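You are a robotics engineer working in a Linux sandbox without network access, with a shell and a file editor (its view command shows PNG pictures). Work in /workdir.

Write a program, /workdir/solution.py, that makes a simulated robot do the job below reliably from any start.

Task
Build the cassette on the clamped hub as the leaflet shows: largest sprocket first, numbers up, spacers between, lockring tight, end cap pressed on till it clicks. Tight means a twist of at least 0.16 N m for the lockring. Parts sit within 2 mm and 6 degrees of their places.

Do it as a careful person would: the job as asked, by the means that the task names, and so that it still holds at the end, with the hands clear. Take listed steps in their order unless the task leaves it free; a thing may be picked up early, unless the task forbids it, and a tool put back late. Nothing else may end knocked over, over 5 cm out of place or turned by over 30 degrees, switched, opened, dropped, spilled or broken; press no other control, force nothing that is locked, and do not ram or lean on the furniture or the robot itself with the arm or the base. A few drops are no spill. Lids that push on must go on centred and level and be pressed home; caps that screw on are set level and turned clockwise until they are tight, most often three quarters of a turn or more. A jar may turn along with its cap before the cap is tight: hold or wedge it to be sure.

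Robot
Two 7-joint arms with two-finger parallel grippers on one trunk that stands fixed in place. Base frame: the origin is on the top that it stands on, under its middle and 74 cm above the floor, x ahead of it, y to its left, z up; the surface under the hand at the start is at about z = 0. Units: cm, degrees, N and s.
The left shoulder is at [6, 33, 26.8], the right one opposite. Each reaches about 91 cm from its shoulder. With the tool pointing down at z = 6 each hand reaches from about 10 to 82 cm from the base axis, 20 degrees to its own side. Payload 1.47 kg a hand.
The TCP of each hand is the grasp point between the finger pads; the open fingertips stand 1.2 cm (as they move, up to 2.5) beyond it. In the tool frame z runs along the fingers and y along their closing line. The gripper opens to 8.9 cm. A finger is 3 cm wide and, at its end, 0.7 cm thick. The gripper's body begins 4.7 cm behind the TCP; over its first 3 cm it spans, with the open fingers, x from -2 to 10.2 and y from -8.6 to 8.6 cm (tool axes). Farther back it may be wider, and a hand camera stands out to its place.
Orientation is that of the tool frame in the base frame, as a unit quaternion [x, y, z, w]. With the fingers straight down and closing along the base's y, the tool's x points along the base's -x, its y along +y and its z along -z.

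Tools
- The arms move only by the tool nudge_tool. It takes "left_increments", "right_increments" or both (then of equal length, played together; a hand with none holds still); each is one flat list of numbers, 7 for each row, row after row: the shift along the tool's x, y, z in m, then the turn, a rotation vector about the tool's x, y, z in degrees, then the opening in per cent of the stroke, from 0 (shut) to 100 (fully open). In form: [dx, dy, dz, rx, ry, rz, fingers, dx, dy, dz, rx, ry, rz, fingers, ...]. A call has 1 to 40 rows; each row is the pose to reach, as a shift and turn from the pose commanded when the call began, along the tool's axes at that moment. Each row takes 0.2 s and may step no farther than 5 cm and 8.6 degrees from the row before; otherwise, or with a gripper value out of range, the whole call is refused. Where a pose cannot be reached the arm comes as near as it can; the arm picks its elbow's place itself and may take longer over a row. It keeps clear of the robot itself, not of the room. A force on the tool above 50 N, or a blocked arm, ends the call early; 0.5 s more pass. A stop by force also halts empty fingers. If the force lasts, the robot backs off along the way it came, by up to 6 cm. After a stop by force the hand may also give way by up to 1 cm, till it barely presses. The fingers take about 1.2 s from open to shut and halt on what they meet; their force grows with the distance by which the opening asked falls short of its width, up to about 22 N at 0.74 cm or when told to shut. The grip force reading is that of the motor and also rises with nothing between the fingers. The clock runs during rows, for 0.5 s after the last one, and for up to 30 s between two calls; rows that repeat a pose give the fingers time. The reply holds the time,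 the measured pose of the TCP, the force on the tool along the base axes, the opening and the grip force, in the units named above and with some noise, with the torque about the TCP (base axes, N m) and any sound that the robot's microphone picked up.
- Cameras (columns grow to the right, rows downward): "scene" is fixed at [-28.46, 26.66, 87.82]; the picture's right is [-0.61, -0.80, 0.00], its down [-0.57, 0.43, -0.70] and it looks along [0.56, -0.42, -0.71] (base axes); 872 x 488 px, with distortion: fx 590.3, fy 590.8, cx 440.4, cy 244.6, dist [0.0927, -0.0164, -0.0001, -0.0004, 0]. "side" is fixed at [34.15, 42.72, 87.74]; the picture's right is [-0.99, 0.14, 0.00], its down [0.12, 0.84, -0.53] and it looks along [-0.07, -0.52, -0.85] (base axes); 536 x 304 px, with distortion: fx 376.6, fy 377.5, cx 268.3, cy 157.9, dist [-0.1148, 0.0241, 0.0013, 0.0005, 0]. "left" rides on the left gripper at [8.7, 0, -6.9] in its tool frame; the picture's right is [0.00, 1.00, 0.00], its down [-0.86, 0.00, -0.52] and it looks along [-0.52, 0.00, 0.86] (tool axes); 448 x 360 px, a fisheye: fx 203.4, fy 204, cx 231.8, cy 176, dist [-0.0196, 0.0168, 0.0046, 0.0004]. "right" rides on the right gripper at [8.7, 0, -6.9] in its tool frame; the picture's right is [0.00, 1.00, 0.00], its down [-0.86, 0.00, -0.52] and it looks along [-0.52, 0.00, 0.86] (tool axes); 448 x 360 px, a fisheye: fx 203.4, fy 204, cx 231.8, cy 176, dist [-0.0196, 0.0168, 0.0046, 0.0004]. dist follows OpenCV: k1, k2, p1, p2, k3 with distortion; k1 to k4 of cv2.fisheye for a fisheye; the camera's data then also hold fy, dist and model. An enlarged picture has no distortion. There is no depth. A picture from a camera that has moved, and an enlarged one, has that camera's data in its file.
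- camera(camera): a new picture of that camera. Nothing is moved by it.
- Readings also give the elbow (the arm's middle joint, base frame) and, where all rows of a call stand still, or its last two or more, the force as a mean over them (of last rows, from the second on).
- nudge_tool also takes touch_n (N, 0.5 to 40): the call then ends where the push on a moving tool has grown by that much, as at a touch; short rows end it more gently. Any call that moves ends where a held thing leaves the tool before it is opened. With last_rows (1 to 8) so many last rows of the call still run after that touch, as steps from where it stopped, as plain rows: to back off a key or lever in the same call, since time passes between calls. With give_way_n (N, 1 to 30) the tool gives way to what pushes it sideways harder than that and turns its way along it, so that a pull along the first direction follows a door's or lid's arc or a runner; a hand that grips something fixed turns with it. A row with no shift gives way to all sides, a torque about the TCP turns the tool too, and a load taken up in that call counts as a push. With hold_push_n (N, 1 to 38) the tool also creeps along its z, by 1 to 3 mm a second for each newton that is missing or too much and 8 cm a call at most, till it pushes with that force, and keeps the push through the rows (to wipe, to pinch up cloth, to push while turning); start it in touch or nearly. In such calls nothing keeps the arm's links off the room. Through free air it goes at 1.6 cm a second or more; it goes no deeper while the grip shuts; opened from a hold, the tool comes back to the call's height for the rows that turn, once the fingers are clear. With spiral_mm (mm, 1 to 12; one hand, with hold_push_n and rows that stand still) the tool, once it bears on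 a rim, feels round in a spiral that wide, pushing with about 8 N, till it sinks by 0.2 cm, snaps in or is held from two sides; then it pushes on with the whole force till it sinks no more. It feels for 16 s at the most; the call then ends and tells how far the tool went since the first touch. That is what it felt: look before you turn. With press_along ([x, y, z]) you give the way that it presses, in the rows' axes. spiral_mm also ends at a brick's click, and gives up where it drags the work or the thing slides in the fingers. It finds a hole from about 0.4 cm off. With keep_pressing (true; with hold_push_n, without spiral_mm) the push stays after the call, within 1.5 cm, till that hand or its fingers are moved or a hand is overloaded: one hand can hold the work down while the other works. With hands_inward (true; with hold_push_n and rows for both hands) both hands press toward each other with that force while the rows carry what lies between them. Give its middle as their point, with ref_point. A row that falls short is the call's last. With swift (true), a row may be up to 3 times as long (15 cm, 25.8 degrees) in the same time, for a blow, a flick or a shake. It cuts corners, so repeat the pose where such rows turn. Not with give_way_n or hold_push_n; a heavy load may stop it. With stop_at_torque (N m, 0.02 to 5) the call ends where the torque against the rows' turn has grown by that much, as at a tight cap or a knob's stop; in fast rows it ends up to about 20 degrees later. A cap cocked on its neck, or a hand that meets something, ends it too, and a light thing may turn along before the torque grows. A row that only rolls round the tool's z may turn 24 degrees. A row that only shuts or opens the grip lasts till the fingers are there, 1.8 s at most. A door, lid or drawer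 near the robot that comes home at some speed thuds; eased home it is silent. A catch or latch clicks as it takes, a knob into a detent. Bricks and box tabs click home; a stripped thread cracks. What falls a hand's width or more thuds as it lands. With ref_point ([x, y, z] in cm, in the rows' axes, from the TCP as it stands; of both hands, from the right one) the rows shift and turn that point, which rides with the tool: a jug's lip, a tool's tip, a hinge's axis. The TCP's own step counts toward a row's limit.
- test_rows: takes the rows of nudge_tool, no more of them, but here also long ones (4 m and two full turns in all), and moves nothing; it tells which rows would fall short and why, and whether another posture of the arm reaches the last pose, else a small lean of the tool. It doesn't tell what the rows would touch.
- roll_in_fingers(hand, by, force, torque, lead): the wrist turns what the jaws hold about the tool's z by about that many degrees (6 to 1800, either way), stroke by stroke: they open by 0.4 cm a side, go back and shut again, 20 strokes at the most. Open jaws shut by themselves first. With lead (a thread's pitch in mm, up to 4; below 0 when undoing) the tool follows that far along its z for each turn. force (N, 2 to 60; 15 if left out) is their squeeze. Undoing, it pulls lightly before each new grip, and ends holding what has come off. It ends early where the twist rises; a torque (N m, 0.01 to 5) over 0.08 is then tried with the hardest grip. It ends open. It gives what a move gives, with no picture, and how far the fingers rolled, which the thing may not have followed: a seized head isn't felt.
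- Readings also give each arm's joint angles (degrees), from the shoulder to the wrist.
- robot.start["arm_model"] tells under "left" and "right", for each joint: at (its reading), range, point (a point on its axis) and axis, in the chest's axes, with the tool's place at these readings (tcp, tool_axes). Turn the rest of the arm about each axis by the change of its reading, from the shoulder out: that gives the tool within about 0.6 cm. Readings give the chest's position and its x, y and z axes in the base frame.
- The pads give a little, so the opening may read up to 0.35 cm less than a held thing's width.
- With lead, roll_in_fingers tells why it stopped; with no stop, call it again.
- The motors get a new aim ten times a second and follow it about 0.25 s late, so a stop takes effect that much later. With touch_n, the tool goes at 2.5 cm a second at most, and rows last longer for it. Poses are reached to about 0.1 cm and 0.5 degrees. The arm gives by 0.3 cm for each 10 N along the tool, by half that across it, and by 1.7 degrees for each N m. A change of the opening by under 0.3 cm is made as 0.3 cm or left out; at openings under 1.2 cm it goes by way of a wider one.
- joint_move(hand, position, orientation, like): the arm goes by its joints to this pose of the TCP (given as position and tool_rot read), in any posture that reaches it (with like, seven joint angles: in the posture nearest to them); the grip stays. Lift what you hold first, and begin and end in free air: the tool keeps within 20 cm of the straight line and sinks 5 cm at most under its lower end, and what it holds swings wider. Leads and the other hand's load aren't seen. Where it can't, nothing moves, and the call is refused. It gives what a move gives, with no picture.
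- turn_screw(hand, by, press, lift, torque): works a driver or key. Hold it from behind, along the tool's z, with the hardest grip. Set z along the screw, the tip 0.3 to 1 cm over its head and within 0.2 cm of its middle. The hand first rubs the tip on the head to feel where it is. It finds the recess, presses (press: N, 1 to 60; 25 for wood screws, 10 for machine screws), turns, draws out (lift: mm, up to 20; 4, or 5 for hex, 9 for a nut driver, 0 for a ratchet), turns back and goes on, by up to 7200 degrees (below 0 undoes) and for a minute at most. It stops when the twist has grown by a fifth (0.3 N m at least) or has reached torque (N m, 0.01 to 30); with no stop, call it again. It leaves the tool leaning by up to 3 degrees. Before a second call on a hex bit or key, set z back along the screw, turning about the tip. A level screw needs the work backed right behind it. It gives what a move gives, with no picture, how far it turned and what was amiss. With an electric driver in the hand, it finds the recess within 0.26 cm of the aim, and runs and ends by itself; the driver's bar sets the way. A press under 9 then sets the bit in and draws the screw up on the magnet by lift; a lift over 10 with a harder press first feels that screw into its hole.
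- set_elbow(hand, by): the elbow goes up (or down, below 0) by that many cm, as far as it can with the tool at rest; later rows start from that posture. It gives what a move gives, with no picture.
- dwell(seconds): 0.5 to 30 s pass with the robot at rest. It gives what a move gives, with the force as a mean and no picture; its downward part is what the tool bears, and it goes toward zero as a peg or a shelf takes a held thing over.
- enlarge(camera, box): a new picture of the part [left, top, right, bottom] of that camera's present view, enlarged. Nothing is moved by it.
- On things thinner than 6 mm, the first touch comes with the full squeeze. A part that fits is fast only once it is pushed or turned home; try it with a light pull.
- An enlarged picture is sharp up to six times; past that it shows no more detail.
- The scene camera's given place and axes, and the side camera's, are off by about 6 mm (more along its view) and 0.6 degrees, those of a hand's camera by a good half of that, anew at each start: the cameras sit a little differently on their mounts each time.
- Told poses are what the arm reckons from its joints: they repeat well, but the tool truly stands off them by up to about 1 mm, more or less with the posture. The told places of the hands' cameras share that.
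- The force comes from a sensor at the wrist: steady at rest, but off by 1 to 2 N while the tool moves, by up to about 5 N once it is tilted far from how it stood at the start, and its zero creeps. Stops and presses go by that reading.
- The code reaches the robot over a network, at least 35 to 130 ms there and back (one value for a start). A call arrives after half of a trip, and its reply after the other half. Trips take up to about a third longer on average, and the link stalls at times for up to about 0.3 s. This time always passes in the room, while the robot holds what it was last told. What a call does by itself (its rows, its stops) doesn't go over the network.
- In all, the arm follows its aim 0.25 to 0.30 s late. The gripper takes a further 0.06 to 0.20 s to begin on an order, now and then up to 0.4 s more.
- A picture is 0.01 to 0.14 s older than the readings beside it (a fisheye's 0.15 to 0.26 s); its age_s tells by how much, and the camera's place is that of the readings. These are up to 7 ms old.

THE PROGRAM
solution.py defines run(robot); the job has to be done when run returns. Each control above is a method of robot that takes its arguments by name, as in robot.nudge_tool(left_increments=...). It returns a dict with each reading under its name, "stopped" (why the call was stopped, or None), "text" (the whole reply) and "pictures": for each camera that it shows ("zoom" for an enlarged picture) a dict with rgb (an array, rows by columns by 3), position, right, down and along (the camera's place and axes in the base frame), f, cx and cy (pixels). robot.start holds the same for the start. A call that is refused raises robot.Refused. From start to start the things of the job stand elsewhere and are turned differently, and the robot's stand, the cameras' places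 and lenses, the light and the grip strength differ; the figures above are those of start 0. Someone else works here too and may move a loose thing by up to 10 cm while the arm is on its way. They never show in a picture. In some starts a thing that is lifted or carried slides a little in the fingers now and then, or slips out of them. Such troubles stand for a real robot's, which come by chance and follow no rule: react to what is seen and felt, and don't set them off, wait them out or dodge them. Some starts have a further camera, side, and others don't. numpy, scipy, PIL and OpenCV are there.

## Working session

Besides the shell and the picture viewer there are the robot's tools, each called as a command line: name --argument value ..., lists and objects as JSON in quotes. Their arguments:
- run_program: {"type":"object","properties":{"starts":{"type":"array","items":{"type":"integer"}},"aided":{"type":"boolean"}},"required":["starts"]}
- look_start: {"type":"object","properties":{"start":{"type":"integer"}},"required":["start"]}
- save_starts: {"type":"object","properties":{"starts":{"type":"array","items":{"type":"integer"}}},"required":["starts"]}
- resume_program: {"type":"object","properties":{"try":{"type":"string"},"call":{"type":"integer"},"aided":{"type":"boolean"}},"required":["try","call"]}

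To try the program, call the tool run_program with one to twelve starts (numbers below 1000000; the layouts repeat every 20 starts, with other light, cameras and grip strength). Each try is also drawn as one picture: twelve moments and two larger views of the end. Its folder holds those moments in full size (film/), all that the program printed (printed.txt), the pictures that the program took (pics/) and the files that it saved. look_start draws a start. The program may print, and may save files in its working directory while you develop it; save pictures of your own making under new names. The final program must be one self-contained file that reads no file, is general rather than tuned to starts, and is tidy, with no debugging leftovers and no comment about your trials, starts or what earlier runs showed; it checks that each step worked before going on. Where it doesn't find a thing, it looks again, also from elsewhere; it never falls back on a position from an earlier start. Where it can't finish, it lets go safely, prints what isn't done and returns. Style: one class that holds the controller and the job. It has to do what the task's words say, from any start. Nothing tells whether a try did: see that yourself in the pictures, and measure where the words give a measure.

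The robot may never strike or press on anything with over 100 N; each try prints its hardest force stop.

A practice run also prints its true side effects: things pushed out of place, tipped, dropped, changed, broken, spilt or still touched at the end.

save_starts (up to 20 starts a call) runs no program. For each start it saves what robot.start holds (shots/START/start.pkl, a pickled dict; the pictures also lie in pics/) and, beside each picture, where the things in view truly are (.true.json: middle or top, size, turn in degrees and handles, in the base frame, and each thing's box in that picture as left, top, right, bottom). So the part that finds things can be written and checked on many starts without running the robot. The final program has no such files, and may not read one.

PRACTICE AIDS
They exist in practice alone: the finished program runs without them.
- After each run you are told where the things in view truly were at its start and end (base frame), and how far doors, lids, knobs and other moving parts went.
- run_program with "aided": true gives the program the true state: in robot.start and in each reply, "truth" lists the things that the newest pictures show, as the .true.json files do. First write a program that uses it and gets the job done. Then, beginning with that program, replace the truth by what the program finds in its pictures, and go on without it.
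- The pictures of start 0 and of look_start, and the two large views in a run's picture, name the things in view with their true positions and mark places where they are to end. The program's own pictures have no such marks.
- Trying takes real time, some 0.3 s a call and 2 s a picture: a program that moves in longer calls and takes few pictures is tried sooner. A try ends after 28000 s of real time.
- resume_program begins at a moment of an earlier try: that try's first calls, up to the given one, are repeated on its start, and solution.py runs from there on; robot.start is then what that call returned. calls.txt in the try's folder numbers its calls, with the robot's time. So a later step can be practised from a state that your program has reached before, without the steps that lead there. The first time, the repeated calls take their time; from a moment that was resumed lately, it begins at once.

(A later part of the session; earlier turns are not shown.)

run_program --starts '[201,202,205,206,207,209,210,211,212,214,215,216]' --aided true

```text
start 201: the program ran to its end; ended at 280 s after 237 calls; force stops 0; side effects: none; picture: runs/037_start201/film.png
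truly, at the start (base frame, cm): spoke guard middle [40.5, -13.3, 7.7], turned -86.0 degrees; shiny thirty-two-tooth sprocket middle [40.0, 34.8, 7.3], turned -88.0 degrees; sprocket spacer middle [20.8, 23.5, 2.7], turned -92.0 degrees; shiny twenty-eight-tooth sprocket middle [35.7, -13.6, 6.5], turned -86.0 degrees; sprocket spacer middle [22.4, -1.2, 2.7], turned -83.0 degrees; shiny twenty-five-tooth sprocket middle [30.4, 34.4, 5.9], turned -88.0 degrees; sprocket spacer middle [27.2, 23.4, 2.7], turned -92.0 degrees; shiny twenty-two-tooth sprocket middle [35.1, 34.6, 5.3], turned -88.0 degrees; sprocket spacer middle [28.8, -0.4, 2.7], turned -83.0 degrees; shiny twenty-tooth sprocket middle [26.1, -14.2, 4.9], turned -86.0 degrees; sprocket spacer middle [33.6, 23.2, 2.7], turned -92.0 degrees; shiny eighteen-tooth sprocket middle [25.5, 34.2, 4.5], turned -88.0 degrees; sprocket spacer middle [35.1, 0.4, 2.7], turned -83.0 degrees; shiny sixteen-tooth sprocket middle [30.8, -13.9, 4.1], turned -86.0 degrees; sprocket spacer middle [40.0, 23.0, 2.7], turned -92.0 degrees; shiny fourteen-tooth sprocket middle [20.7, 33.9, 3.7], turned -88.0 degrees
truly, at the end (base frame, cm): spoke guard middle [30.8, 11.0, 10.4], turned -12.0 degrees; shiny thirty-two-tooth sprocket middle [30.8, 11.0, 10.9], turned -10.0 degrees; sprocket spacer middle [20.8, 23.5, 2.7], turned -92.0 degrees; shiny twenty-eight-tooth sprocket middle [35.7, -13.6, 6.5], turned -86.0 degrees; sprocket spacer middle [30.8, 11.0, 11.1], turned 159.0 degrees; shiny twenty-five-tooth sprocket middle [30.4, 34.4, 5.9], turned -88.0 degrees; sprocket spacer middle [27.2, 23.4, 2.7], turned -92.0 degrees; shiny twenty-two-tooth sprocket middle [35.1, 34.6, 5.3], turned -88.0 degrees; sprocket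 spacer middle [28.8, -0.4, 2.7], turned -83.0 degrees; shiny twenty-tooth sprocket middle [26.1, -14.2, 4.9], turned -86.0 degrees; sprocket spacer middle [33.6, 23.2, 2.7], turned -92.0 degrees; shiny eighteen-tooth sprocket middle [25.5, 34.2, 4.5], turned -88.0 degrees; sprocket spacer middle [35.1, 0.4, 2.7], turned -83.0 degrees; shiny sixteen-tooth sprocket middle [30.8, -13.9, 4.1], turned -86.0 degrees; sprocket spacer middle [40.0, 23.0, 2.7], turned -92.0 degrees; shiny fourteen-tooth sprocket middle [20.7, 33.9, 3.7], turned -88.0 degrees

start 202: the program ran to its end; ended at 364 s after 270 calls; force stops 0; side effects: none; picture: runs/037_start202/film.png
truly, at the start (base frame, cm): spoke guard middle [35.1, -24.0, 7.7], turned -90.0 degrees; shiny thirty-two-tooth sprocket middle [39.9, 24.8, 7.3], turned -88.0 degrees; sprocket spacer middle [17.5, 13.3, 2.7], turned -89.0 degrees; shiny twenty-eight-tooth sprocket middle [30.3, -24.0, 6.5], turned -90.0 degrees; sprocket spacer middle [15.4, -12.5, 2.7], turned -87.0 degrees; shiny twenty-five-tooth sprocket middle [30.2, 24.4, 5.9], turned -88.0 degrees; sprocket spacer middle [23.8, 13.4, 2.7], turned -89.0 degrees; shiny twenty-two-tooth sprocket middle [35.0, 24.6, 5.3], turned -88.0 degrees; sprocket spacer middle [21.8, -12.2, 2.7], turned -87.0 degrees; shiny twenty-tooth sprocket middle [20.6, -24.0, 4.9], turned -90.0 degrees; sprocket spacer middle [30.2, 13.6, 2.7], turned -89.0 degrees; shiny eighteen-tooth sprocket middle [25.4, 24.2, 4.5], turned -88.0 degrees; sprocket spacer middle [28.2, -11.9, 2.7], turned -87.0 degrees; shiny sixteen-tooth sprocket middle [25.4, -24.0, 4.1], turned -90.0 degrees; sprocket spacer middle [36.6, 13.7, 2.7], turned -89.0 degrees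; shiny fourteen-tooth sprocket middle [20.5, 24.0, 3.7], turned -88.0 degrees
truly, at the end (base frame, cm): spoke guard middle [25.8, 1.0, 10.4], turned -164.0 degrees; shiny thirty-two-tooth sprocket middle [25.8, 1.0, 10.9], turned -10.0 degrees; sprocket spacer middle [17.5, 13.3, 2.7], turned -89.0 degrees; shiny twenty-eight-tooth sprocket middle [32.7, -28.4, 6.5], turned -108.0 degrees; sprocket spacer middle [25.8, 1.0, 11.1], turned 150.0 degrees; shiny twenty-five-tooth sprocket middle [30.2, 24.4, 5.9], turned -88.0 degrees; sprocket spacer middle [23.8, 13.4, 2.7], turned -89.0 degrees; shiny twenty-two-tooth sprocket middle [35.0, 24.6, 5.3], turned -88.0 degrees; sprocket spacer middle [21.8, -12.2, 2.7], turned -87.0 degrees; shiny twenty-tooth sprocket middle [23.5, -25.5, 4.9], turned -108.0 degrees; sprocket spacer middle [30.2, 13.6, 2.7], turned -89.0 degrees; shiny eighteen-tooth sprocket middle [25.4, 24.2, 4.5], turned -88.0 degrees; sprocket spacer middle [28.2, -11.9, 2.7], turned -87.0 degrees; shiny sixteen-tooth sprocket middle [27.9, -26.9, 4.1], turned -108.0 degrees; sprocket spacer middle [36.6, 13.7, 2.7], turned -89.0 degrees; shiny fourteen-tooth sprocket middle [20.5, 24.0, 3.7], turned -88.0 degrees
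spoke guard: the plate is not in its slot

start 205: the program ran to its end; ended at 343 s after 267 calls; force stops 0; side effects: none; picture: runs/037_start205/film.png
truly, at the start (base frame, cm): spoke guard middle [38.1, -33.2, 7.7], turned -95.0 degrees; shiny thirty-two-tooth sprocket middle [42.3, 14.5, 7.3], turned -90.0 degrees; sprocket spacer middle [20.7, 3.8, 2.7], turned -90.0 degrees; shiny twenty-eight-tooth sprocket middle [33.3, -32.8, 6.5], turned -95.0 degrees; sprocket spacer middle [19.5, -20.6, 2.7], turned -90.0 degrees; shiny twenty-five-tooth sprocket middle [32.7, 14.5, 5.9], turned -90.0 degrees; sprocket spacer middle [27.1, 3.8, 2.7], turned -90.0 degrees; shiny twenty-two-tooth sprocket middle [37.5, 14.5, 5.3], turned -90.0 degrees; sprocket spacer middle [25.9, -20.6, 2.7], turned -90.0 degrees; shiny twenty-tooth sprocket middle [23.7, -32.0, 4.9], turned -95.0 degrees; sprocket spacer middle [33.5, 3.8, 2.7], turned -90.0 degrees; shiny eighteen-tooth sprocket middle [27.8, 14.5, 4.5], turned -90.0 degrees; sprocket spacer middle [32.3, -20.7, 2.7], turned -90.0 degrees; shiny sixteen-tooth sprocket middle [28.4, -32.4, 4.1], turned -95.0 degrees; sprocket spacer middle [39.9, 3.8, 2.7], turned -90.0 degrees; shiny fourteen-tooth sprocket middle [23.0, 14.5, 3.7], turned -90.0 degrees
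truly, at the end (base frame, cm): spoke guard middle [30.8, -9.0, 10.4], turned -165.0 degrees; shiny thirty-two-tooth sprocket middle [30.8, -9.0, 10.9], turned -130.0 degrees; sprocket spacer middle [30.8, -9.0, 11.1], turned 150.0 degrees; shiny twenty-eight-tooth sprocket middle [34.4, -37.5, 6.5], turned -107.0 degrees; sprocket spacer middle [19.5, -20.6, 2.7], turned -90.0 degrees; shiny twenty-five-tooth sprocket middle [32.7, 14.5, 5.9], turned -90.0 degrees; sprocket spacer middle [27.1, 3.8, 2.7], turned -90.0 degrees; shiny twenty-two-tooth sprocket middle [37.5, 14.5, 5.3], turned -90.0 degrees; sprocket spacer middle [25.9, -20.6, 2.7], turned -90.0 degrees; shiny twenty-tooth sprocket middle [25.3, -34.8, 4.9], turned -107.0 degrees; sprocket spacer middle [33.5, 3.8, 2.7], turned -90.0 degrees; shiny eighteen-tooth sprocket middle [27.8, 14.5, 4.5], turned -90.0 degrees; sprocket spacer middle [32.3, -20.7, 2.7], turned -90.0 degrees; shiny sixteen-tooth sprocket middle [29.9, -36.1, 4.1], turned -107.0 degrees; sprocket spacer middle [39.9, 3.8, 2.7], turned -90.0 degrees; shiny fourteen-tooth sprocket middle [23.0, 14.5, 3.7], turned -90.0 degrees
spoke guard: the plate is not in its slot

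start 206: the program ran to its end; ended at 318 s after 259 calls; force stops 0; side effects: none; picture: runs/037_start206/film.png
truly, at the start (base frame, cm): spoke guard middle [42.9, -8.4, 7.7], turned -90.0 degrees; shiny thirty-two-tooth sprocket middle [44.2, 39.5, 7.3], turned -93.0 degrees; sprocket spacer middle [24.9, 27.9, 2.7], turned -95.0 degrees; shiny twenty-eight-tooth sprocket middle [38.0, -8.4, 6.5], turned -90.0 degrees; sprocket spacer middle [23.1, 6.3, 2.7], turned -92.0 degrees; shiny twenty-five-tooth sprocket middle [34.5, 40.1, 5.9], turned -93.0 degrees; sprocket spacer middle [31.2, 27.3, 2.7], turned -95.0 degrees; shiny twenty-two-tooth sprocket middle [39.3, 39.8, 5.3], turned -93.0 degrees; sprocket spacer middle [29.5, 6.1, 2.7], turned -92.0 degrees; shiny twenty-tooth sprocket middle [28.4, -8.4, 4.9], turned -90.0 degrees; sprocket spacer middle [37.6, 26.7, 2.7], turned -95.0 degrees; shiny eighteen-tooth sprocket middle [29.7, 40.4, 4.5], turned -93.0 degrees; sprocket spacer middle [35.9, 5.9, 2.7], turned -92.0 degrees; shiny sixteen-tooth sprocket middle [33.1, -8.4, 4.1], turned -90.0 degrees; sprocket spacer middle [44.0, 26.1, 2.7], turned -95.0 degrees; shiny fourteen-tooth sprocket middle [24.9, 40.7, 3.7], turned -93.0 degrees
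truly, at the end (base frame, cm): spoke guard middle [35.8, 16.0, 10.4], turned -159.0 degrees; shiny thirty-two-tooth sprocket middle [35.8, 16.0, 10.9], turned -130.0 degrees; sprocket spacer middle [24.9, 27.9, 2.7], turned -95.0 degrees; shiny twenty-eight-tooth sprocket middle [16.2, -13.8, 1.2], turned -37.0 degrees; sprocket spacer middle [49.0, 6.4, 0.1], turned -16.0 degrees; shiny twenty-five-tooth sprocket middle [34.5, 40.1, 5.9], turned -93.0 degrees; sprocket spacer middle [31.2, 27.3, 2.7], turned -95.0 degrees; shiny twenty-two-tooth sprocket middle [39.3, 39.8, 5.3], turned -93.0 degrees; sprocket spacer middle [29.5, 6.1, 2.7], turned -92.0 degrees; shiny twenty-tooth sprocket middle [28.4, -8.6, 4.9], turned -90.0 degrees; sprocket spacer middle [37.6, 26.7, 2.7], turned -95.0 degrees; shiny eighteen-tooth sprocket middle [29.7, 40.4, 4.5], turned -93.0 degrees; sprocket spacer middle [35.9, 5.9, 2.7], turned -92.0 degrees; shiny sixteen-tooth sprocket middle [33.1, -8.6, 4.1], turned -90.0 degrees; sprocket spacer middle [44.0, 26.1, 2.7], turned -95.0 degrees; shiny fourteen-tooth sprocket middle [24.9, 40.7, 3.7], turned -93.0 degrees

start 207: the program ran to its end; ended at 346 s after 278 calls; force stops 0; side effects: none; picture: runs/037_start207/film.png
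truly, at the start (base frame, cm): spoke guard middle [41.8, -8.0, 7.7], turned -93.0 degrees; shiny thirty-two-tooth sprocket middle [42.8, 39.6, 7.3], turned -91.0 degrees; sprocket spacer middle [25.7, 28.8, 2.7], turned -90.0 degrees; shiny twenty-eight-tooth sprocket middle [37.0, -7.7, 6.5], turned -93.0 degrees; sprocket spacer middle [23.2, 5.9, 2.7], turned -90.0 degrees; shiny twenty-five-tooth sprocket middle [33.1, 39.9, 5.9], turned -91.0 degrees; sprocket spacer middle [32.1, 28.8, 2.7], turned -90.0 degrees; shiny twenty-two-tooth sprocket middle [37.9, 39.8, 5.3], turned -91.0 degrees; sprocket spacer middle [29.6, 6.0, 2.7], turned -90.0 degrees; shiny twenty-tooth sprocket middle [27.3, -7.3, 4.9], turned -93.0 degrees; sprocket spacer middle [38.5, 28.8, 2.7], turned -90.0 degrees; shiny eighteen-tooth sprocket middle [28.3, 40.0, 4.5], turned -91.0 degrees; sprocket spacer middle [36.0, 6.0, 2.7], turned -90.0 degrees; shiny sixteen-tooth sprocket middle [32.1, -7.5, 4.1], turned -93.0 degrees; sprocket spacer middle [44.9, 28.8, 2.7], turned -90.0 degrees; shiny fourteen-tooth sprocket middle [23.5, 40.1, 3.7], turned -91.0 degrees
truly, at the end (base frame, cm): spoke guard middle [35.8, 16.0, 10.4], turned -150.0 degrees; shiny thirty-two-tooth sprocket middle [35.8, 16.0, 10.9], turned -130.0 degrees; sprocket spacer middle [25.7, 28.8, 2.7], turned -90.0 degrees; shiny twenty-eight-tooth sprocket middle [16.4, -11.9, 1.4], turned -19.0 degrees; sprocket spacer middle [35.8, 16.0, 11.1], turned 128.0 degrees; shiny twenty-five-tooth sprocket middle [33.1, 39.9, 5.9], turned -91.0 degrees; sprocket spacer middle [32.1, 28.8, 2.7], turned -90.0 degrees; shiny twenty-two-tooth sprocket middle [37.9, 39.8, 5.3], turned -91.0 degrees; sprocket spacer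 middle [29.6, 6.0, 2.7], turned -90.0 degrees; shiny twenty-tooth sprocket middle [27.3, -7.3, 4.9], turned -93.0 degrees; sprocket spacer middle [38.5, 28.8, 2.7], turned -90.0 degrees; shiny eighteen-tooth sprocket middle [28.3, 40.0, 4.5], turned -91.0 degrees; sprocket spacer middle [36.0, 6.0, 2.7], turned -90.0 degrees; shiny sixteen-tooth sprocket middle [32.1, -7.5, 4.1], turned -93.0 degrees; sprocket spacer middle [44.9, 28.8, 2.7], turned -90.0 degrees; shiny fourteen-tooth sprocket middle [23.5, 40.1, 3.7], turned -91.0 degrees

start 209: the program ran to its end; ended at 284 s after 226 calls; force stops 0; side effects: none; picture: runs/037_start209/film.png
truly, at the start (base frame, cm): spoke guard middle [41.2, -13.6, 7.7], turned -91.0 degrees; shiny thirty-two-tooth sprocket middle [43.1, 35.3, 7.3], turned -92.0 degrees; sprocket spacer middle [15.2, 25.5, 2.7], turned -91.0 degrees; shiny twenty-eight-tooth sprocket middle [36.3, -13.5, 6.5], turned -91.0 degrees; sprocket spacer middle [20.1, -1.4, 2.7], turned -92.0 degrees; shiny twenty-five-tooth sprocket middle [33.5, 35.6, 5.9], turned -92.0 degrees; sprocket spacer middle [21.6, 25.3, 2.7], turned -91.0 degrees; shiny twenty-two-tooth sprocket middle [38.3, 35.4, 5.3], turned -92.0 degrees; sprocket spacer middle [26.5, -1.6, 2.7], turned -92.0 degrees; shiny twenty-tooth sprocket middle [26.7, -13.2, 4.9], turned -91.0 degrees; sprocket spacer middle [28.0, 25.2, 2.7], turned -91.0 degrees; shiny eighteen-tooth sprocket middle [28.6, 35.7, 4.5], turned -92.0 degrees; sprocket spacer middle [32.9, -1.9, 2.7], turned -92.0 degrees; shiny sixteen-tooth sprocket middle [31.4, -13.3, 4.1], turned -91.0 degrees; sprocket spacer middle [34.4, 25.0, 2.7], turned -91.0 degrees; shiny fourteen-tooth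 sprocket middle [23.8, 35.9, 3.7], turned -92.0 degrees
truly, at the end (base frame, cm): spoke guard middle [30.8, 11.0, 10.4], turned -2.0 degrees; shiny thirty-two-tooth sprocket middle [30.8, 11.0, 10.9], turned -10.0 degrees; sprocket spacer middle [15.2, 25.5, 2.7], turned -91.0 degrees; shiny twenty-eight-tooth sprocket middle [36.3, -13.5, 6.5], turned -91.0 degrees; sprocket spacer middle [30.8, 11.0, 11.1], turned 150.0 degrees; shiny twenty-five-tooth sprocket middle [33.5, 35.6, 5.9], turned -92.0 degrees; sprocket spacer middle [21.6, 25.3, 2.7], turned -91.0 degrees; shiny twenty-two-tooth sprocket middle [38.3, 35.4, 5.3], turned -92.0 degrees; sprocket spacer middle [26.5, -1.6, 2.7], turned -92.0 degrees; shiny twenty-tooth sprocket middle [26.7, -13.2, 4.9], turned -91.0 degrees; sprocket spacer middle [28.0, 25.2, 2.7], turned -91.0 degrees; shiny eighteen-tooth sprocket middle [28.6, 35.7, 4.5], turned -92.0 degrees; sprocket spacer middle [32.9, -1.9, 2.7], turned -92.0 degrees; shiny sixteen-tooth sprocket middle [31.4, -13.3, 4.1], turned -91.0 degrees; sprocket spacer middle [34.4, 25.0, 2.7], turned -91.0 degrees; shiny fourteen-tooth sprocket middle [23.8, 35.9, 3.7], turned -92.0 degrees

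start 210: the program ran to its end; ended at 340 s after 270 calls; force stops 0; side effects: none; picture: runs/037_start210/film.png
truly, at the start (base frame, cm): spoke guard middle [47.2, -20.3, 7.7], turned -90.0 degrees; shiny thirty-two-tooth sprocket middle [39.8, 29.9, 7.3], turned -88.0 degrees; sprocket spacer middle [15.3, 17.6, 2.7], turned -87.0 degrees; shiny twenty-eight-tooth sprocket middle [42.4, -20.2, 6.5], turned -90.0 degrees; sprocket spacer middle [22.6, -7.2, 2.7], turned -82.0 degrees; shiny twenty-five-tooth sprocket middle [30.1, 29.6, 5.9], turned -88.0 degrees; sprocket spacer middle [21.7, 18.0, 2.7], turned -87.0 degrees; shiny twenty-two-tooth sprocket middle [34.9, 29.7, 5.3], turned -88.0 degrees; sprocket spacer middle [29.0, -6.4, 2.7], turned -82.0 degrees; shiny twenty-tooth sprocket middle [32.7, -20.2, 4.9], turned -90.0 degrees; sprocket spacer middle [28.0, 18.3, 2.7], turned -87.0 degrees; shiny eighteen-tooth sprocket middle [25.2, 29.4, 4.5], turned -88.0 degrees; sprocket spacer middle [35.3, -5.5, 2.7], turned -82.0 degrees; shiny sixteen-tooth sprocket middle [37.5, -20.2, 4.1], turned -90.0 degrees; sprocket spacer middle [34.4, 18.6, 2.7], turned -87.0 degrees; shiny fourteen-tooth sprocket middle [20.4, 29.3, 3.7], turned -88.0 degrees
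truly, at the end (base frame, cm): spoke guard middle [35.8, 6.0, 10.4], turned 179.0 degrees; shiny thirty-two-tooth sprocket middle [35.8, 6.0, 10.9], turned -170.0 degrees; sprocket spacer middle [15.3, 17.6, 2.7], turned -87.0 degrees; shiny twenty-eight-tooth sprocket middle [19.7, -13.5, 1.6], turned -55.0 degrees; sprocket spacer middle [35.8, 6.0, 11.1], turned 138.0 degrees; shiny twenty-five-tooth sprocket middle [30.1, 29.6, 5.9], turned -88.0 degrees; sprocket spacer middle [21.7, 18.0, 2.7], turned -87.0 degrees; shiny twenty-two-tooth sprocket middle [34.9, 29.7, 5.3], turned -88.0 degrees; sprocket spacer middle [29.0, -6.3, 2.7], turned -82.0 degrees; shiny twenty-tooth sprocket middle [32.7, -20.3, 4.9], turned -91.0 degrees; sprocket spacer middle [28.0, 18.3, 2.7], turned -87.0 degrees; shiny eighteen-tooth sprocket middle [25.3, 29.4, 4.5], turned -88.0 degrees; sprocket spacer middle [35.3, -5.5, 2.7], turned -82.0 degrees; shiny sixteen-tooth sprocket middle [37.5, -20.2, 4.1], turned -90.0 degrees; sprocket spacer middle [34.4, 18.6, 2.7], turned -87.0 degrees; shiny fourteen-tooth sprocket middle [20.4, 29.3, 3.7], turned -88.0 degrees

start 211: the program ran to its end; ended at 409 s after 336 calls; force stops 0; side effects: none; picture: runs/037_start211/film.png
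truly, at the start (base frame, cm): spoke guard middle [49.8, -19.9, 7.7], turned -93.0 degrees; shiny thirty-two-tooth sprocket middle [45.1, 30.0, 7.3], turned -87.0 degrees; sprocket spacer middle [26.6, 17.6, 2.7], turned -92.0 degrees; shiny twenty-eight-tooth sprocket middle [45.0, -19.7, 6.5], turned -93.0 degrees; sprocket spacer middle [26.8, -5.6, 2.7], turned -88.0 degrees; shiny twenty-five-tooth sprocket middle [35.5, 29.5, 5.9], turned -87.0 degrees; sprocket spacer middle [33.0, 17.5, 2.7], turned -92.0 degrees; shiny twenty-two-tooth sprocket middle [40.3, 29.7, 5.3], turned -87.0 degrees; sprocket spacer middle [33.2, -5.4, 2.7], turned -88.0 degrees; shiny twenty-tooth sprocket middle [35.3, -19.1, 4.9], turned -93.0 degrees; sprocket spacer middle [39.4, 17.3, 2.7], turned -92.0 degrees; shiny eighteen-tooth sprocket middle [30.7, 29.2, 4.5], turned -87.0 degrees; sprocket spacer middle [39.6, -5.2, 2.7], turned -88.0 degrees; shiny sixteen-tooth sprocket middle [40.1, -19.4, 4.1], turned -93.0 degrees; sprocket spacer middle [45.8, 17.1, 2.7], turned -92.0 degrees; shiny fourteen-tooth sprocket middle [25.8, 28.9, 3.7], turned -87.0 degrees
truly, at the end (base frame, cm): spoke guard middle [35.8, 6.0, 10.4], turned -175.0 degrees; shiny thirty-two-tooth sprocket middle [35.8, 6.0, 10.9], turned -10.0 degrees; sprocket spacer middle [35.8, 6.0, 11.1], turned 27.0 degrees; shiny twenty-eight-tooth sprocket middle [19.2, -14.3, 0.1], turned -71.0 degrees; sprocket spacer middle [26.8, -5.6, 2.7], turned -88.0 degrees; shiny twenty-five-tooth sprocket middle [35.2, 29.6, 5.9], turned -87.0 degrees; sprocket spacer middle [33.0, 17.5, 2.7], turned -92.0 degrees; shiny twenty-two-tooth sprocket middle [40.0, 29.8, 5.3], turned -87.0 degrees; sprocket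 spacer middle [33.2, -5.4, 2.7], turned -88.0 degrees; shiny twenty-tooth sprocket middle [35.3, -19.1, 4.9], turned -93.0 degrees; sprocket spacer middle [39.4, 17.3, 2.7], turned -92.0 degrees; shiny eighteen-tooth sprocket middle [30.4, 29.4, 4.5], turned -87.0 degrees; sprocket spacer middle [39.6, -5.2, 2.7], turned -88.0 degrees; shiny sixteen-tooth sprocket middle [40.1, -19.4, 4.1], turned -93.0 degrees; sprocket spacer middle [45.8, 17.1, 2.7], turned -92.0 degrees; shiny fourteen-tooth sprocket middle [25.6, 28.8, 3.7], turned -87.0 degrees

start 212: the program ran to its end; ended at 256 s after 237 calls; force stops 0; side effects: none; picture: runs/037_start212/film.png
truly, at the start (base frame, cm): spoke guard middle [45.1, -29.0, 7.7], turned -90.0 degrees; shiny thirty-two-tooth sprocket middle [45.1, 21.0, 7.3], turned -90.0 degrees; sprocket spacer middle [20.9, 6.5, 2.7], turned -88.0 degrees; shiny twenty-eight-tooth sprocket middle [40.3, -29.0, 6.5], turned -90.0 degrees; sprocket spacer middle [20.8, -12.8, 2.7], turned -101.0 degrees; shiny twenty-five-tooth sprocket middle [35.5, 21.0, 5.9], turned -90.0 degrees; sprocket spacer middle [27.2, 6.7, 2.7], turned -88.0 degrees; shiny twenty-two-tooth sprocket middle [40.2, 21.0, 5.3], turned -90.0 degrees; sprocket spacer middle [27.1, -14.0, 2.7], turned -101.0 degrees; shiny twenty-tooth sprocket middle [30.6, -29.0, 4.9], turned -90.0 degrees; sprocket spacer middle [33.6, 6.9, 2.7], turned -88.0 degrees; shiny eighteen-tooth sprocket middle [30.6, 21.0, 4.5], turned -90.0 degrees; sprocket spacer middle [33.4, -15.2, 2.7], turned -101.0 degrees; shiny sixteen-tooth sprocket middle [35.4, -29.0, 4.1], turned -90.0 degrees; sprocket spacer middle [40.0, 7.0, 2.7], turned -88.0 degrees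; shiny fourteen-tooth sprocket middle [25.8, 21.0, 3.7], turned -90.0 degrees
truly, at the end (base frame, cm): spoke guard middle [45.1, -29.0, 7.7], turned -90.0 degrees; shiny thirty-two-tooth sprocket middle [45.1, 21.0, 7.3], turned -90.0 degrees; sprocket spacer middle [20.9, 6.5, 2.7], turned -88.0 degrees; shiny twenty-eight-tooth sprocket middle [40.3, -29.0, 6.5], turned -90.0 degrees; sprocket spacer middle [20.8, -12.8, 2.7], turned -101.0 degrees; shiny twenty-five-tooth sprocket middle [35.5, 21.0, 5.9], turned -90.0 degrees; sprocket spacer middle [27.2, 6.7, 2.7], turned -88.0 degrees; shiny twenty-two-tooth sprocket middle [40.2, 21.0, 5.3], turned -90.0 degrees; sprocket spacer middle [27.1, -14.0, 2.7], turned -101.0 degrees; shiny twenty-tooth sprocket middle [30.6, -29.0, 4.9], turned -90.0 degrees; sprocket spacer middle [33.6, 6.9, 2.7], turned -88.0 degrees; shiny eighteen-tooth sprocket middle [30.6, 21.0, 4.5], turned -90.0 degrees; sprocket spacer middle [33.4, -15.2, 2.7], turned -101.0 degrees; shiny sixteen-tooth sprocket middle [35.4, -29.0, 4.1], turned -90.0 degrees; sprocket spacer middle [40.0, 7.0, 2.7], turned -88.0 degrees; shiny fourteen-tooth sprocket middle [25.8, 21.0, 3.7], turned -90.0 degrees
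spoke guard: the plate is not in its slot
spoke guard: the plate is not in its slot
spoke guard: the plate is not in its slot
spoke guard: the plate is not in its slot
spoke guard: the plate is not in its slot
spoke guard: the plate is not in its slot

start 214: the program ran to its end; ended at 437 s after 339 calls; force stops 0; side effects: none; picture: runs/037_start214/film.png
truly, at the start (base frame, cm): spoke guard middle [48.0, -8.2, 7.7], turned -90.0 degrees; shiny thirty-two-tooth sprocket middle [42.4, 40.8, 7.3], turned -85.0 degrees; sprocket spacer middle [18.8, 26.2, 2.7], turned -84.0 degrees; shiny twenty-eight-tooth sprocket middle [43.1, -8.2, 6.5], turned -90.0 degrees; sprocket spacer middle [22.9, 5.6, 2.7], turned -97.0 degrees; shiny twenty-five-tooth sprocket middle [32.8, 39.9, 5.9], turned -85.0 degrees; sprocket spacer middle [25.1, 26.9, 2.7], turned -84.0 degrees; shiny twenty-two-tooth sprocket middle [37.5, 40.3, 5.3], turned -85.0 degrees; sprocket spacer middle [29.2, 4.8, 2.7], turned -97.0 degrees; shiny twenty-tooth sprocket middle [33.5, -8.2, 4.9], turned -90.0 degrees; sprocket spacer middle [31.5, 27.6, 2.7], turned -84.0 degrees; shiny eighteen-tooth sprocket middle [27.9, 39.4, 4.5], turned -85.0 degrees; sprocket spacer middle [35.6, 4.0, 2.7], turned -97.0 degrees; shiny sixteen-tooth sprocket middle [38.2, -8.2, 4.1], turned -90.0 degrees; sprocket spacer middle [37.9, 28.3, 2.7], turned -84.0 degrees; shiny fourteen-tooth sprocket middle [23.1, 38.9, 3.7], turned -85.0 degrees
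truly, at the end (base frame, cm): spoke guard middle [35.8, 16.0, 10.4], turned -180.0 degrees; shiny thirty-two-tooth sprocket middle [35.8, 16.0, 10.9], turned -10.0 degrees; sprocket spacer middle [18.8, 26.2, 2.7], turned -84.0 degrees; shiny twenty-eight-tooth sprocket middle [18.0, -8.5, 0.3], turned -10.0 degrees; sprocket spacer middle [17.8, -11.6, 0.1], turned 106.0 degrees; shiny twenty-five-tooth sprocket middle [32.1, 40.0, 5.9], turned -85.0 degrees; sprocket spacer middle [25.1, 26.9, 2.7], turned -84.0 degrees; shiny twenty-two-tooth sprocket middle [37.2, 40.5, 5.3], turned -84.0 degrees; sprocket spacer middle [29.2, 4.8, 2.7], turned -97.0 degrees; shiny twenty-tooth sprocket middle [33.5, -8.2, 4.9], turned -90.0 degrees; sprocket spacer middle [31.5, 27.6, 2.7], turned -84.0 degrees; shiny eighteen-tooth sprocket middle [27.5, 39.2, 4.5], turned -85.0 degrees; sprocket spacer middle [35.6, 4.0, 2.7], turned -97.0 degrees; shiny sixteen-tooth sprocket middle [38.2, -8.2, 4.1], turned -90.0 degrees; sprocket spacer middle [37.9, 28.3, 2.7], turned -84.0 degrees; shiny fourteen-tooth sprocket middle [22.7, 38.8, 3.7], turned -85.0 degrees

start 215: the program ran to its end; ended at 291 s after 232 calls; force stops 0; side effects: none; picture: runs/037_start215/film.png
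truly, at the start (base frame, cm): spoke guard middle [43.4, -14.0, 7.7], turned -89.0 degrees; shiny thirty-two-tooth sprocket middle [42.6, 35.6, 7.3], turned -88.0 degrees; sprocket spacer middle [20.4, 21.5, 2.7], turned -85.0 degrees; shiny twenty-eight-tooth sprocket middle [38.5, -14.1, 6.5], turned -89.0 degrees; sprocket spacer middle [22.0, -2.6, 2.7], turned -89.0 degrees; shiny twenty-five-tooth sprocket middle [33.0, 35.3, 5.9], turned -88.0 degrees; sprocket spacer middle [26.8, 22.1, 2.7], turned -85.0 degrees; shiny twenty-two-tooth sprocket middle [37.7, 35.5, 5.3], turned -88.0 degrees; sprocket spacer middle [28.4, -2.4, 2.7], turned -89.0 degrees; shiny twenty-tooth sprocket middle [28.9, -14.3, 4.9], turned -89.0 degrees; sprocket spacer middle [33.2, 22.6, 2.7], turned -85.0 degrees; shiny eighteen-tooth sprocket middle [28.1, 35.2, 4.5], turned -88.0 degrees; sprocket spacer middle [34.8, -2.2, 2.7], turned -89.0 degrees; shiny sixteen-tooth sprocket middle [33.6, -14.2, 4.1], turned -89.0 degrees; sprocket spacer middle [39.6, 23.2, 2.7], turned -85.0 degrees; shiny fourteen-tooth sprocket middle [23.3, 35.0, 3.7], turned -88.0 degrees
truly, at the end (base frame, cm): spoke guard middle [30.8, 11.0, 10.4], turned 179.0 degrees; shiny thirty-two-tooth sprocket middle [30.8, 11.0, 10.9], turned -10.0 degrees; sprocket spacer middle [20.4, 21.5, 2.7], turned -85.0 degrees; shiny twenty-eight-tooth sprocket middle [38.5, -14.1, 6.5], turned -89.0 degrees; sprocket spacer middle [30.8, 11.0, 11.1], turned -108.0 degrees; shiny twenty-five-tooth sprocket middle [32.7, 35.2, 5.9], turned -88.0 degrees; sprocket spacer middle [26.8, 22.1, 2.7], turned -85.0 degrees; shiny twenty-two-tooth sprocket middle [37.5, 35.3, 5.3], turned -88.0 degrees; sprocket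 spacer middle [28.4, -2.4, 2.7], turned -89.0 degrees; shiny twenty-tooth sprocket middle [28.9, -14.3, 4.9], turned -89.0 degrees; sprocket spacer middle [33.2, 22.6, 2.7], turned -85.0 degrees; shiny eighteen-tooth sprocket middle [27.8, 35.3, 4.5], turned -88.0 degrees; sprocket spacer middle [34.8, -2.2, 2.7], turned -89.0 degrees; shiny sixteen-tooth sprocket middle [33.6, -14.2, 4.1], turned -89.0 degrees; sprocket spacer middle [39.6, 23.2, 2.7], turned -85.0 degrees; shiny fourteen-tooth sprocket middle [23.0, 35.2, 3.7], turned -88.0 degrees

start 216: the program ran to its end; ended at 328 s after 260 calls; force stops 0; side effects: none; picture: runs/037_start216/film.png
truly, at the start (base frame, cm): spoke guard middle [40.2, -38.4, 7.7], turned -85.0 degrees; shiny thirty-two-tooth sprocket middle [45.1, 11.0, 7.3], turned -90.0 degrees; sprocket spacer middle [26.9, -0.9, 2.7], turned -90.0 degrees; shiny twenty-eight-tooth sprocket middle [35.3, -38.7, 6.5], turned -85.0 degrees; sprocket spacer middle [24.8, -25.5, 2.7], turned -83.0 degrees; shiny twenty-five-tooth sprocket middle [35.5, 11.0, 5.9], turned -90.0 degrees; sprocket spacer middle [33.3, -0.9, 2.7], turned -90.0 degrees; shiny twenty-two-tooth sprocket middle [40.2, 11.0, 5.3], turned -90.0 degrees; sprocket spacer middle [31.1, -24.8, 2.7], turned -83.0 degrees; shiny twenty-tooth sprocket middle [25.7, -39.5, 4.9], turned -85.0 degrees; sprocket spacer middle [39.7, -0.9, 2.7], turned -90.0 degrees; shiny eighteen-tooth sprocket middle [30.6, 11.0, 4.5], turned -90.0 degrees; sprocket spacer middle [37.5, -24.0, 2.7], turned -83.0 degrees; shiny sixteen-tooth sprocket middle [30.5, -39.1, 4.1], turned -85.0 degrees; sprocket spacer middle [46.1, -0.8, 2.7], turned -90.0 degrees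; shiny fourteen-tooth sprocket middle [25.8, 11.0, 3.7], turned -90.0 degrees
truly, at the end (base frame, cm): spoke guard middle [35.8, -14.0, 10.4], turned -41.0 degrees; shiny thirty-two-tooth sprocket middle [35.8, -14.0, 10.9], turned -170.0 degrees; sprocket spacer middle [26.9, -0.9, 2.7], turned -90.0 degrees; shiny twenty-eight-tooth sprocket middle [19.0, -12.2, 1.5], turned -11.0 degrees; sprocket spacer middle [24.8, -25.5, 2.7], turned -83.0 degrees; shiny twenty-five-tooth sprocket middle [35.5, 11.0, 5.9], turned -90.0 degrees; sprocket spacer middle [33.3, -0.9, 2.7], turned -90.0 degrees; shiny twenty-two-tooth sprocket middle [40.2, 11.0, 5.3], turned -90.0 degrees; sprocket spacer middle [31.1, -24.8, 2.7], turned -83.0 degrees; shiny twenty-tooth sprocket middle [25.7, -39.5, 4.9], turned -85.0 degrees; sprocket spacer middle [39.7, -0.9, 2.7], turned -90.0 degrees; shiny eighteen-tooth sprocket middle [30.6, 11.0, 4.5], turned -90.0 degrees; sprocket spacer middle [37.5, -24.0, 2.7], turned -83.0 degrees; shiny sixteen-tooth sprocket middle [30.4, -39.1, 4.1], turned -85.0 degrees; sprocket spacer middle [17.9, -14.7, 0.1], turned 129.0 degrees; shiny fourteen-tooth sprocket middle [25.7, 10.8, 3.7], turned -90.0 degrees
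```

```bash
cd /workdir; for s in 201 202 205 206 207 209 210 211 214 215 216; do echo "== $s"; grep -h "BIAS\|ERR\|TROUBLE\|flat\|touch\|closed\|lifted\|LIFTED\|now\|dropped\|LOST" runs/037_start$s/log.txt | grep -v glide | sed -E 's/^\[[0-9]+\] //' | tr '\n' ';' | cut -c1-1300; echo; done; grep "standing\|rack" runs/037_start212/log.txt | head -8
```

```text
== 201
BIAS left -140 hi [-0.13, 0.01] lo [-0.13, 0.01] cal [-0.04, 0.03] z 0.1 0.07;BIAS left -40 hi [-0.13, -0.04] lo [-0.16, -0.02] cal [-0.07, -0.03] z 0.08 0.06;BIAS left 80 hi [1.9, -0.08] lo [1.9, -0.08] cal [1.99, -0.09] z 0.06 0.05;

== 202
TROUBLE spoke guard the plate is not in its slot;BIAS left -100 hi [-0.17, -0.05] lo [-0.16, -0.04] cal [-0.1, -0.11] z 0.09 0.07;BIAS left -41 hi [0.63, -0.07] lo [0.65, -0.04] cal [0.76, -0.09] z 0.09 0.08;BIAS left 80 hi [2.34, 0.01] lo [2.36, -0.04] cal [2.43, 0.03] z 0.05 0.11;

== 205
TROUBLE spoke guard the plate is not in its slot;BIAS left 180 hi [-0.02, -0.04] lo [-0.07, -0.02] cal [0.05, -0.04] z 0.09 0.08;BIAS left -60 hi [0.29, -0.04] lo [0.29, -0.06] cal [0.37, -0.03] z 0.08 0.06;BIAS left 60 hi [2.24, -0.06] lo [2.22, -0.02] cal [2.28, -0.04] z 0.08 0.09;

== 206
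BIAS left 0 hi [1.05, -0.09] lo [1.03, -0.08] cal [1.11, -0.11] z 0.1 0.11;BIAS left 100 hi [1.12, -0.01] lo [1.11, -0.04] cal [1.19, -0.07] z 0.01 0.03;BIAS left -40 hi [1.13, 0.06] lo [1.1, 0.07] cal [1.19, 0.03] z 0.1 0.1;bench touch 0.13;flat spacer [16.94, -14.06, 0.07] 0.94;touch 0.12 [0.3, 0.3, 0.5];closed 4.08 [-0.2, 0.7, 2.6];lifted 4.08;LOST left [35.59, 15.94, 20.29] 2.48 stopped in row 2 (left hand): the held thing left the tool; the commanded pose is now the measured one heard: thud;ERR the left hand has lost its part;dropped [16.2, -13.8, 1.2] 11 spot [17.0, -14.0, 0.0];

== 207
BIAS left -140 hi [-0.1, 0.01] lo [-0.11, -0.0] cal [-0.03, -0.05] z 0.05 0.09;BIAS left -40 hi [-0.13, -0.05] lo [-0.11, 0.0] cal [-0.03, -0.04] z 0.11 0.1;BIAS left 80 hi [-0.06, -0.06] lo [-0.06, -0.04] cal [-0.02, -0.03] z 0.11 0.12;bench touch 0.05;flat spacer [16.93, -14.16, 0.15] 0.96;touch 0.04 [-0.3, 1.1, 1.1];closed 4.11 [-0.5, 0.7, 1.1];lifted 4.11;dropped [16.4, -11.9, 1.4] 13 spot [17.0, -14.0, 0.0];

== 209
BIAS left -120 hi [-0.08, -0.03] lo [-0.14, -0.02] cal [-0.04, -0.05] z 0.08 0.06;BIAS left -40 hi [-0.04, 0.02] lo [-0.05, 0.03] cal [0.05, 0.01] z 0.09 0.1;BIAS left 80 hi [-0.15, -0.03] lo [-0.16, -0.04] cal [-0.11, -0.03] z -0.02 -0.01;

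== 210
BIAS left -140 hi [-0.06, -0.05] lo [-0.06, -0.02] cal [-0.04, -0.03] z 0.04 0.04;BIAS left -60 hi [-0.02, 0.11] lo [-0.05, 0.11] cal [0.0, 0.08] z 0.0 -0.01;BIAS left 60 hi [-0.12, 0.11] lo [-0.14, 0.08] cal [-0.05, 0.07] z 0.05 0.06;bench touch 0.06;flat spacer [17.13, -13.94, 0.09] 1.0;touch 0.03 [0.5, 0.0, 0.2];closed 4.13 [0.4, -0.7, 0.0];lifted 4.13;dropped [19.7, -13.5, 1.6] 15 spot [17.0, -14.0, 0.0];

== 211
BIAS right 0 hi [-0.12, -0.03] lo [-0.1, -0.03] cal [-0.05, -0.02] z 0.08 0.04;BIAS right 120 hi [-0.1, 0.01] lo [-0.12, 0.01] cal [-0.07, -0.03] z 0.05 0.06;BIAS right -20 hi [0.02, -0.11] lo [-0.02, -0.11] cal [0.07, -0.09] z 0.07 0.09;bench touch 0.08;flat spacer [16.98, -14.0, 0.11] 0.94;touch 0.04 [0.5, 0.5, 1.2];closed 4.15 [0.6, 0.9, 3.7];lifted 4.15;dropped [19.6, -13.0, 0.1] 0 spot [17.0, -14.0, 0.0];flat plate [19.56, -12.97, 0.02] -160.36 [0.06, 0.11] 0.9;touch 7 -0.02 [-0.3, 0.1, 0.4];closed 7 4.12 4.55 [-0.9, 1.2, 3.0];LOST left [18.6, -9.49, 5.15] 2.35 stopped in row 3 (left hand): the held thing left the tool; the commanded pose is now the measured one ;ERR 7 the left hand has lost its part;flat plate [19.43, -13.61, 0.01] -159.95 [0.1, 0.04] 0.91;touch 0 -0.03 [0.0, 0.2, 0.2];LOST left [20.46, -10.6, 2.57] 0.0 stopped in row 1 (left hand): the held thing left the tool; the commanded pose is now the measured one ;ERR 0 the left hand has lost its part;flat plate [19.16, -14.2, 0.01] -160.78 [0.13, -0.07] 0.92;touch 15 -0.01 [0.1, 0.1, 0.5];closed 15 4.15 4.23 [-0.3, 0.2, 0.1];LIFTED 15 4.15 [-0.1, -0.4, -1.0];now [19.2, -14.3, 6.1] 0;

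== 214
BIAS left 0 hi [-0.13, -0.02] lo [-0.18, -0.03] cal [-0.03, -0.02] z 0.17 0.16;BIAS left 100 hi [2.06, 0.05] lo [2.06, 0.05] cal [2.17, 0.05] z 0.11 0.13;BIAS left -40 hi [2.02, 0.09] lo [2.01, 0.07] cal [2.14, 0.09] z 0.15 0.16;bench touch 0.23;flat spacer [16.81, -14.05, 0.11] 0.96;touch 0.23 [0.1, 0.3, 1.0];LOST left [16.84, -14.21, 2.88] 0.0 stopped in row 1 (left hand): the held thing left the tool; the commanded pose is now the measured one ;ERR the left hand has lost its part;dropped [17.3, -11.4, 0.3] 2 spot [17.0, -14.0, 0.0];flat plate [17.13, -11.4, 0.38] -98.5 [0.62, 2.75] 0.88;touch 7 0.23 [0.6, -0.2, 0.6];LOST left [15.58, -8.24, 2.9] 0.0 None ;ERR 7 the left hand has lost its part;flat plate [17.44, -11.72, 0.35] -60.08 [0.57, 2.86] 0.69;touch 0 0.38 [0.2, 0.9, 1.7];LOST left [17.21, -8.72, 2.77] 0.0 None ;ERR 0 the left hand has lost its part;flat plate [17.25, -10.89, 0.35] -101.37 [0.14, 2.47] 0.89;touch 15 0.03 [0.5, 0.5, 0.8];LOST left [17.52, -7.28, 3.05] 0.0 stopped in row 1 (left hand): the held thing left the tool; the commanded pose is now the measured one ;ERR 15 the left hand has lost its part;

== 215
BIAS left 40 hi [-0.14, -0.04] lo [-0.17, -0.07] cal [-0.09, -0.08] z 0.08 0.09;BIAS left 120 hi [0.02, -0.1] lo [-0.0, -0.11] cal [0.06, -0.11] z -0.02 0.0;BIAS left -20 hi [0.15, 0.01] lo [0.14, -0.03] cal [0.22, -0.03] z 0.04 0.1;

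== 216
BIAS left -180 hi [-0.19, -0.01] lo [-0.18, -0.03] cal [-0.08, -0.02] z 0.08 0.09;BIAS left -60 hi [-0.2, 0.07] lo [-0.19, 0.07] cal [-0.15, 0.06] z 0.1 0.07;BIAS left 60 hi [-0.1, 0.13] lo [-0.11, 0.12] cal [-0.06, 0.08] z 0.07 0.07;bench touch 0.08;flat spacer [17.04, -14.03, 0.19] 0.92;touch 0.06 [0.3, 0.4, 0.5];LOST left [17.02, -14.07, 2.7] 0.0 None ;ERR the left hand has lost its part;dropped [19.0, -12.2, 1.5] 13 spot [17.0, -14.0, 0.0];

[38] rack [34.98, 21.08, 2.0] 0.02 0.41
[42] rack [35.54, 20.99, 2.0] -0.14 0.48
[47] rack [33.17, -29.11, 2.0] -0.0 0.47
[51] rack [35.62, -29.12, 2.0] -0.05 0.47
[51] racked [9, 6, 3, 4, 1, 8, 5, 7, 2, 0] [1.399999976158142, 1.2400000095367432, 1.3300000429153442, 1.4199999570846558, 1.3700000047683716, 1.0199999809265137, 1.1699999570846558, 0.9900000095367432, 1.0099999904632568, 0.8299999833106995]
[60] standing 0 [45.24, -29.03, 7.8] [0.06, 0.1, 0.11] [-0.0, 0.35, -0.05] [0.05, 0.45, -0.0] 0.48
[76] rack [34.91, 20.95, 2.0] -0.18 0.44
[81] rack [35.59, 20.91, 2.0] -0.06 0.45
```

```bash
cd /workdir; sed -n '/take spacer/,$p' runs/037_start206/log.txt | grep -v "jm\|stack" | head -32 | cut -c1-200; echo; grep -h "in hand spacer\|take spacer" runs/037_start20[125]/log.txt runs/037_start214/log.txt | cut -c1-120; grep -h sweep runs/037_start20[17]/log.txt
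```

```text
[162] take spacer left 0 340 [22.93, 6.34, 2.76] [-0.05, 0.11, -0.09] 0.85
[162] glide left [22.93, 6.34, 8.39] err [0.03, -0.0, -0.02] w 5.25 F [0.3, 0.1, 0.6]  []
[163] glide left [22.93, 6.34, 4.39] err [0.02, 0.01, -0.0] w 5.25 F [0.5, 0.1, 0.1]  []
[166] glide left [22.93, 6.34, 4.39] err [0.02, 0.02, 0.01] w 4.12 F [0.5, 0.1, 0.2]  []
[168] glide left [22.93, 6.34, 5.39] err [-0.01, -0.06, 0.02] w 4.12 F [0.3, 0.2, -0.1]  []
[169] glide left [22.93, 6.34, 5.89] err [-0.01, -0.04, 0.01] w 4.12 F [0.5, 0.0, 0.3]  []
[170] glide left [22.93, 6.34, 9.89] err [-0.01, -0.0, 0.03] w 4.12 F [0.2, 0.3, -0.2]  []
[174] glide left [35.64, 15.9, 22.23] err [0.01, -0.01, 0.01] w 4.12 F [0.3, 0.2, -0.1]  []
[175] glide left [35.64, 15.9, 19.73] err [-0.03, 0.03, -0.01] w 4.12 F [0.4, 0.2, 0.3]  []
[176] in hand spacer slide [0.02, 0.02, -0.18] [4.99, 0.02] 0.92
[176] glide left [35.56, 15.93, 16.73] err [-0.04, 0.01, -0.0] w 4.12 F [0.2, 0.0, 0.0]  []
[177] glide left [35.51, 15.94, 16.53] err [0.04, -0.06, -0.01] w 4.12 F [0.4, -0.2, -0.1]  []
[179] glide left [35.51, 15.94, 14.73] err [-0.0, 0.0, -0.02] w 4.12 F [0.5, 0.1, 0.2]  []
[181] thread [-0.0, 0.01, -0.02] 0.3
[181] thread [-0.0, 0.01, -0.02] 0.3
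[181] glide left [35.51, 15.94, 15.03] err [-0.01, -0.01, -0.01] w 4.12 F [0.1, 0.2, 0.2]  []
[182] glide left [35.51, 15.94, 15.03] err [-0.01, -0.01, -0.01] w 4.12 F [0.2, 0.3, 0.2]  []
[184] glide left [35.61, 15.94, 15.04] err [-0.09, -0.01, -0.05] w 4.12 F [-2.4, 0.8, -0.7]  []
[185] glide left [35.41, 15.94, 15.03] err [-0.01, 0.02, -0.02] w 4.12 F [0.2, -0.1, 0.3]  []
[186] glide left [35.34, 15.94, 15.02] err [0.06, 0.01, 0.0] w 4.12 F [3.3, 1.5, -0.5]  []
[187] sweep 0 [[0.003, 2.665], [-0.114, 3.034]]
[187] glide left [35.46, 15.94, 15.03] err [-0.06, 0.01, -0.01] w 4.12 F [0.3, 0.1, 0.1]  []
[188] glide left [35.46, 15.84, 15.03] err [-0.01, 0.08, -0.05] w 4.12 F [0.0, 2.4, 0.4]  []
[189] glide left [35.46, 16.04, 15.03] err [0.02, -0.04, 0.05] w 4.12 F [0.3, -0.2, -0.1]  []
[190] glide left [35.46, 16.11, 15.03] err [0.0, -0.1, 0.08] w 4.12 F [1.2, -2.9, -0.5]  []
[192] sweep 1 [[0.018, 2.102], [-0.072, 3.207]]
[192] glide left [35.46, 15.97, 15.03] err [0.02, 0.03, -0.01] w 4.12 F [0.4, -0.4, 0.0]  []
[193] BIAS left 0 hi [1.05, -0.09] lo [1.03, -0.08] cal [1.11, -0.11] z 0.1 0.11
[193] glide left [35.46, 15.97, 22.03] err [-0.01, -0.01, 0.02] w 4.12 F [0.3, 0.2, -0.2]  []
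[198] glide left [35.65, 15.76, 22.03] err [0.02, 0.0, -0.03] w 4.12 F [0.4, 0.0, -0.1]  []
[199] glide left [35.65, 15.76, 19.53] err [-0.04, 0.01, 0.01] w 4.12 F [0.1, -0.1, 0.1]  []
[200] in hand spacer slide [0.12, -0.14, 0.02] [0.17, -0.05] 0.9

[183] take spacer left 0 200 [22.53, -1.16, 2.74] [-0.02, 0.07, -0.11] 0.92
[196] in hand spacer slide [0.01, -0.05, 0.01] [-0.18, -0.07] 0.85
[219] in hand spacer slide [0.11, -0.02, 0.05] [0.56, -0.39] 0.86
[248] in hand spacer slide [0.01, 0.16, -0.07] [1.18, 7.93] 0.83
[270] in hand spacer slide [-0.0, -0.0, 0.06] [0.03, 0.08] 0.9
[228] take spacer left 0 200 [15.54, -12.4, 2.69] [0.12, -0.07, -0.16] 0.88
[242] in hand spacer slide [-0.02, -0.12, -0.09] [0.59, -0.21] 0.86
[279] in hand spacer slide [0.15, -0.05, -0.01] [3.14, -3.03] 0.9
[324] in hand spacer slide [0.09, 0.22, 0.05] [1.39, 5.74] 0.84
[354] in hand spacer slide [-0.02, 0.02, -0.04] [0.04, 0.04] 0.84
[229] take spacer left 0 180 [20.73, 3.7, 2.73] [-0.05, 0.04, -0.12] 0.9
[243] in hand spacer slide [-0.06, -0.14, -0.03] [-0.57, 0.2] 0.9
[270] in hand spacer slide [0.12, 0.16, 0.01] [-0.51, 1.28] 0.89
[306] in hand spacer slide [-0.16, 0.06, -0.01] [5.22, 8.82] 0.85
[331] in hand spacer slide [0.01, -0.02, 0.04] [-0.06, 0.06] 0.91
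[221] take spacer left 0 340 [22.76, 5.61, 2.76] [-0.07, 0.07, -0.09] 0.85
[235] in hand spacer slide [-0.02, -0.01, -0.06] [0.49, 0.25] 0.9
[264] in hand spacer slide [0.2, -0.07, -0.01] [-0.98, 8.66] 0.82
[290] in hand spacer slide [-0.16, 0.16, -0.01] [0.28, 0.18] 0.81
[208] sweep 0 [[0.028, 2.342], [-0.113, 3.072]]
[211] sweep 1 [[0.068, 2.19], [-0.024, 2.349]]
[235] sweep 0 [[0.035, 2.563], [-0.015, 2.882]]
[240] sweep 1 [[0.021, 2.659], [-0.063, 2.474]]
[259] sweep 0 [[0.014, 2.309], [-0.106, 2.165]]
[264] sweep 1 [[0.036, 2.488], [-0.062, 2.371]]
[198] sweep 0 [[-0.013, 2.548], [-0.128, 2.74]]
[204] sweep 1 [[0.039, 3.342], [-0.066, 2.649]]
[226] sweep 0 [[0.004, 2.883], [-0.13, 2.777]]
[231] sweep 1 [[0.096, 2.32], [-0.024, 2.648]]
[260] sweep 0 [[0.071, 2.501], [-0.031, 4.072]]
[266] sweep 1 [[0.095, 3.569], [-0.023, 2.885]]
```

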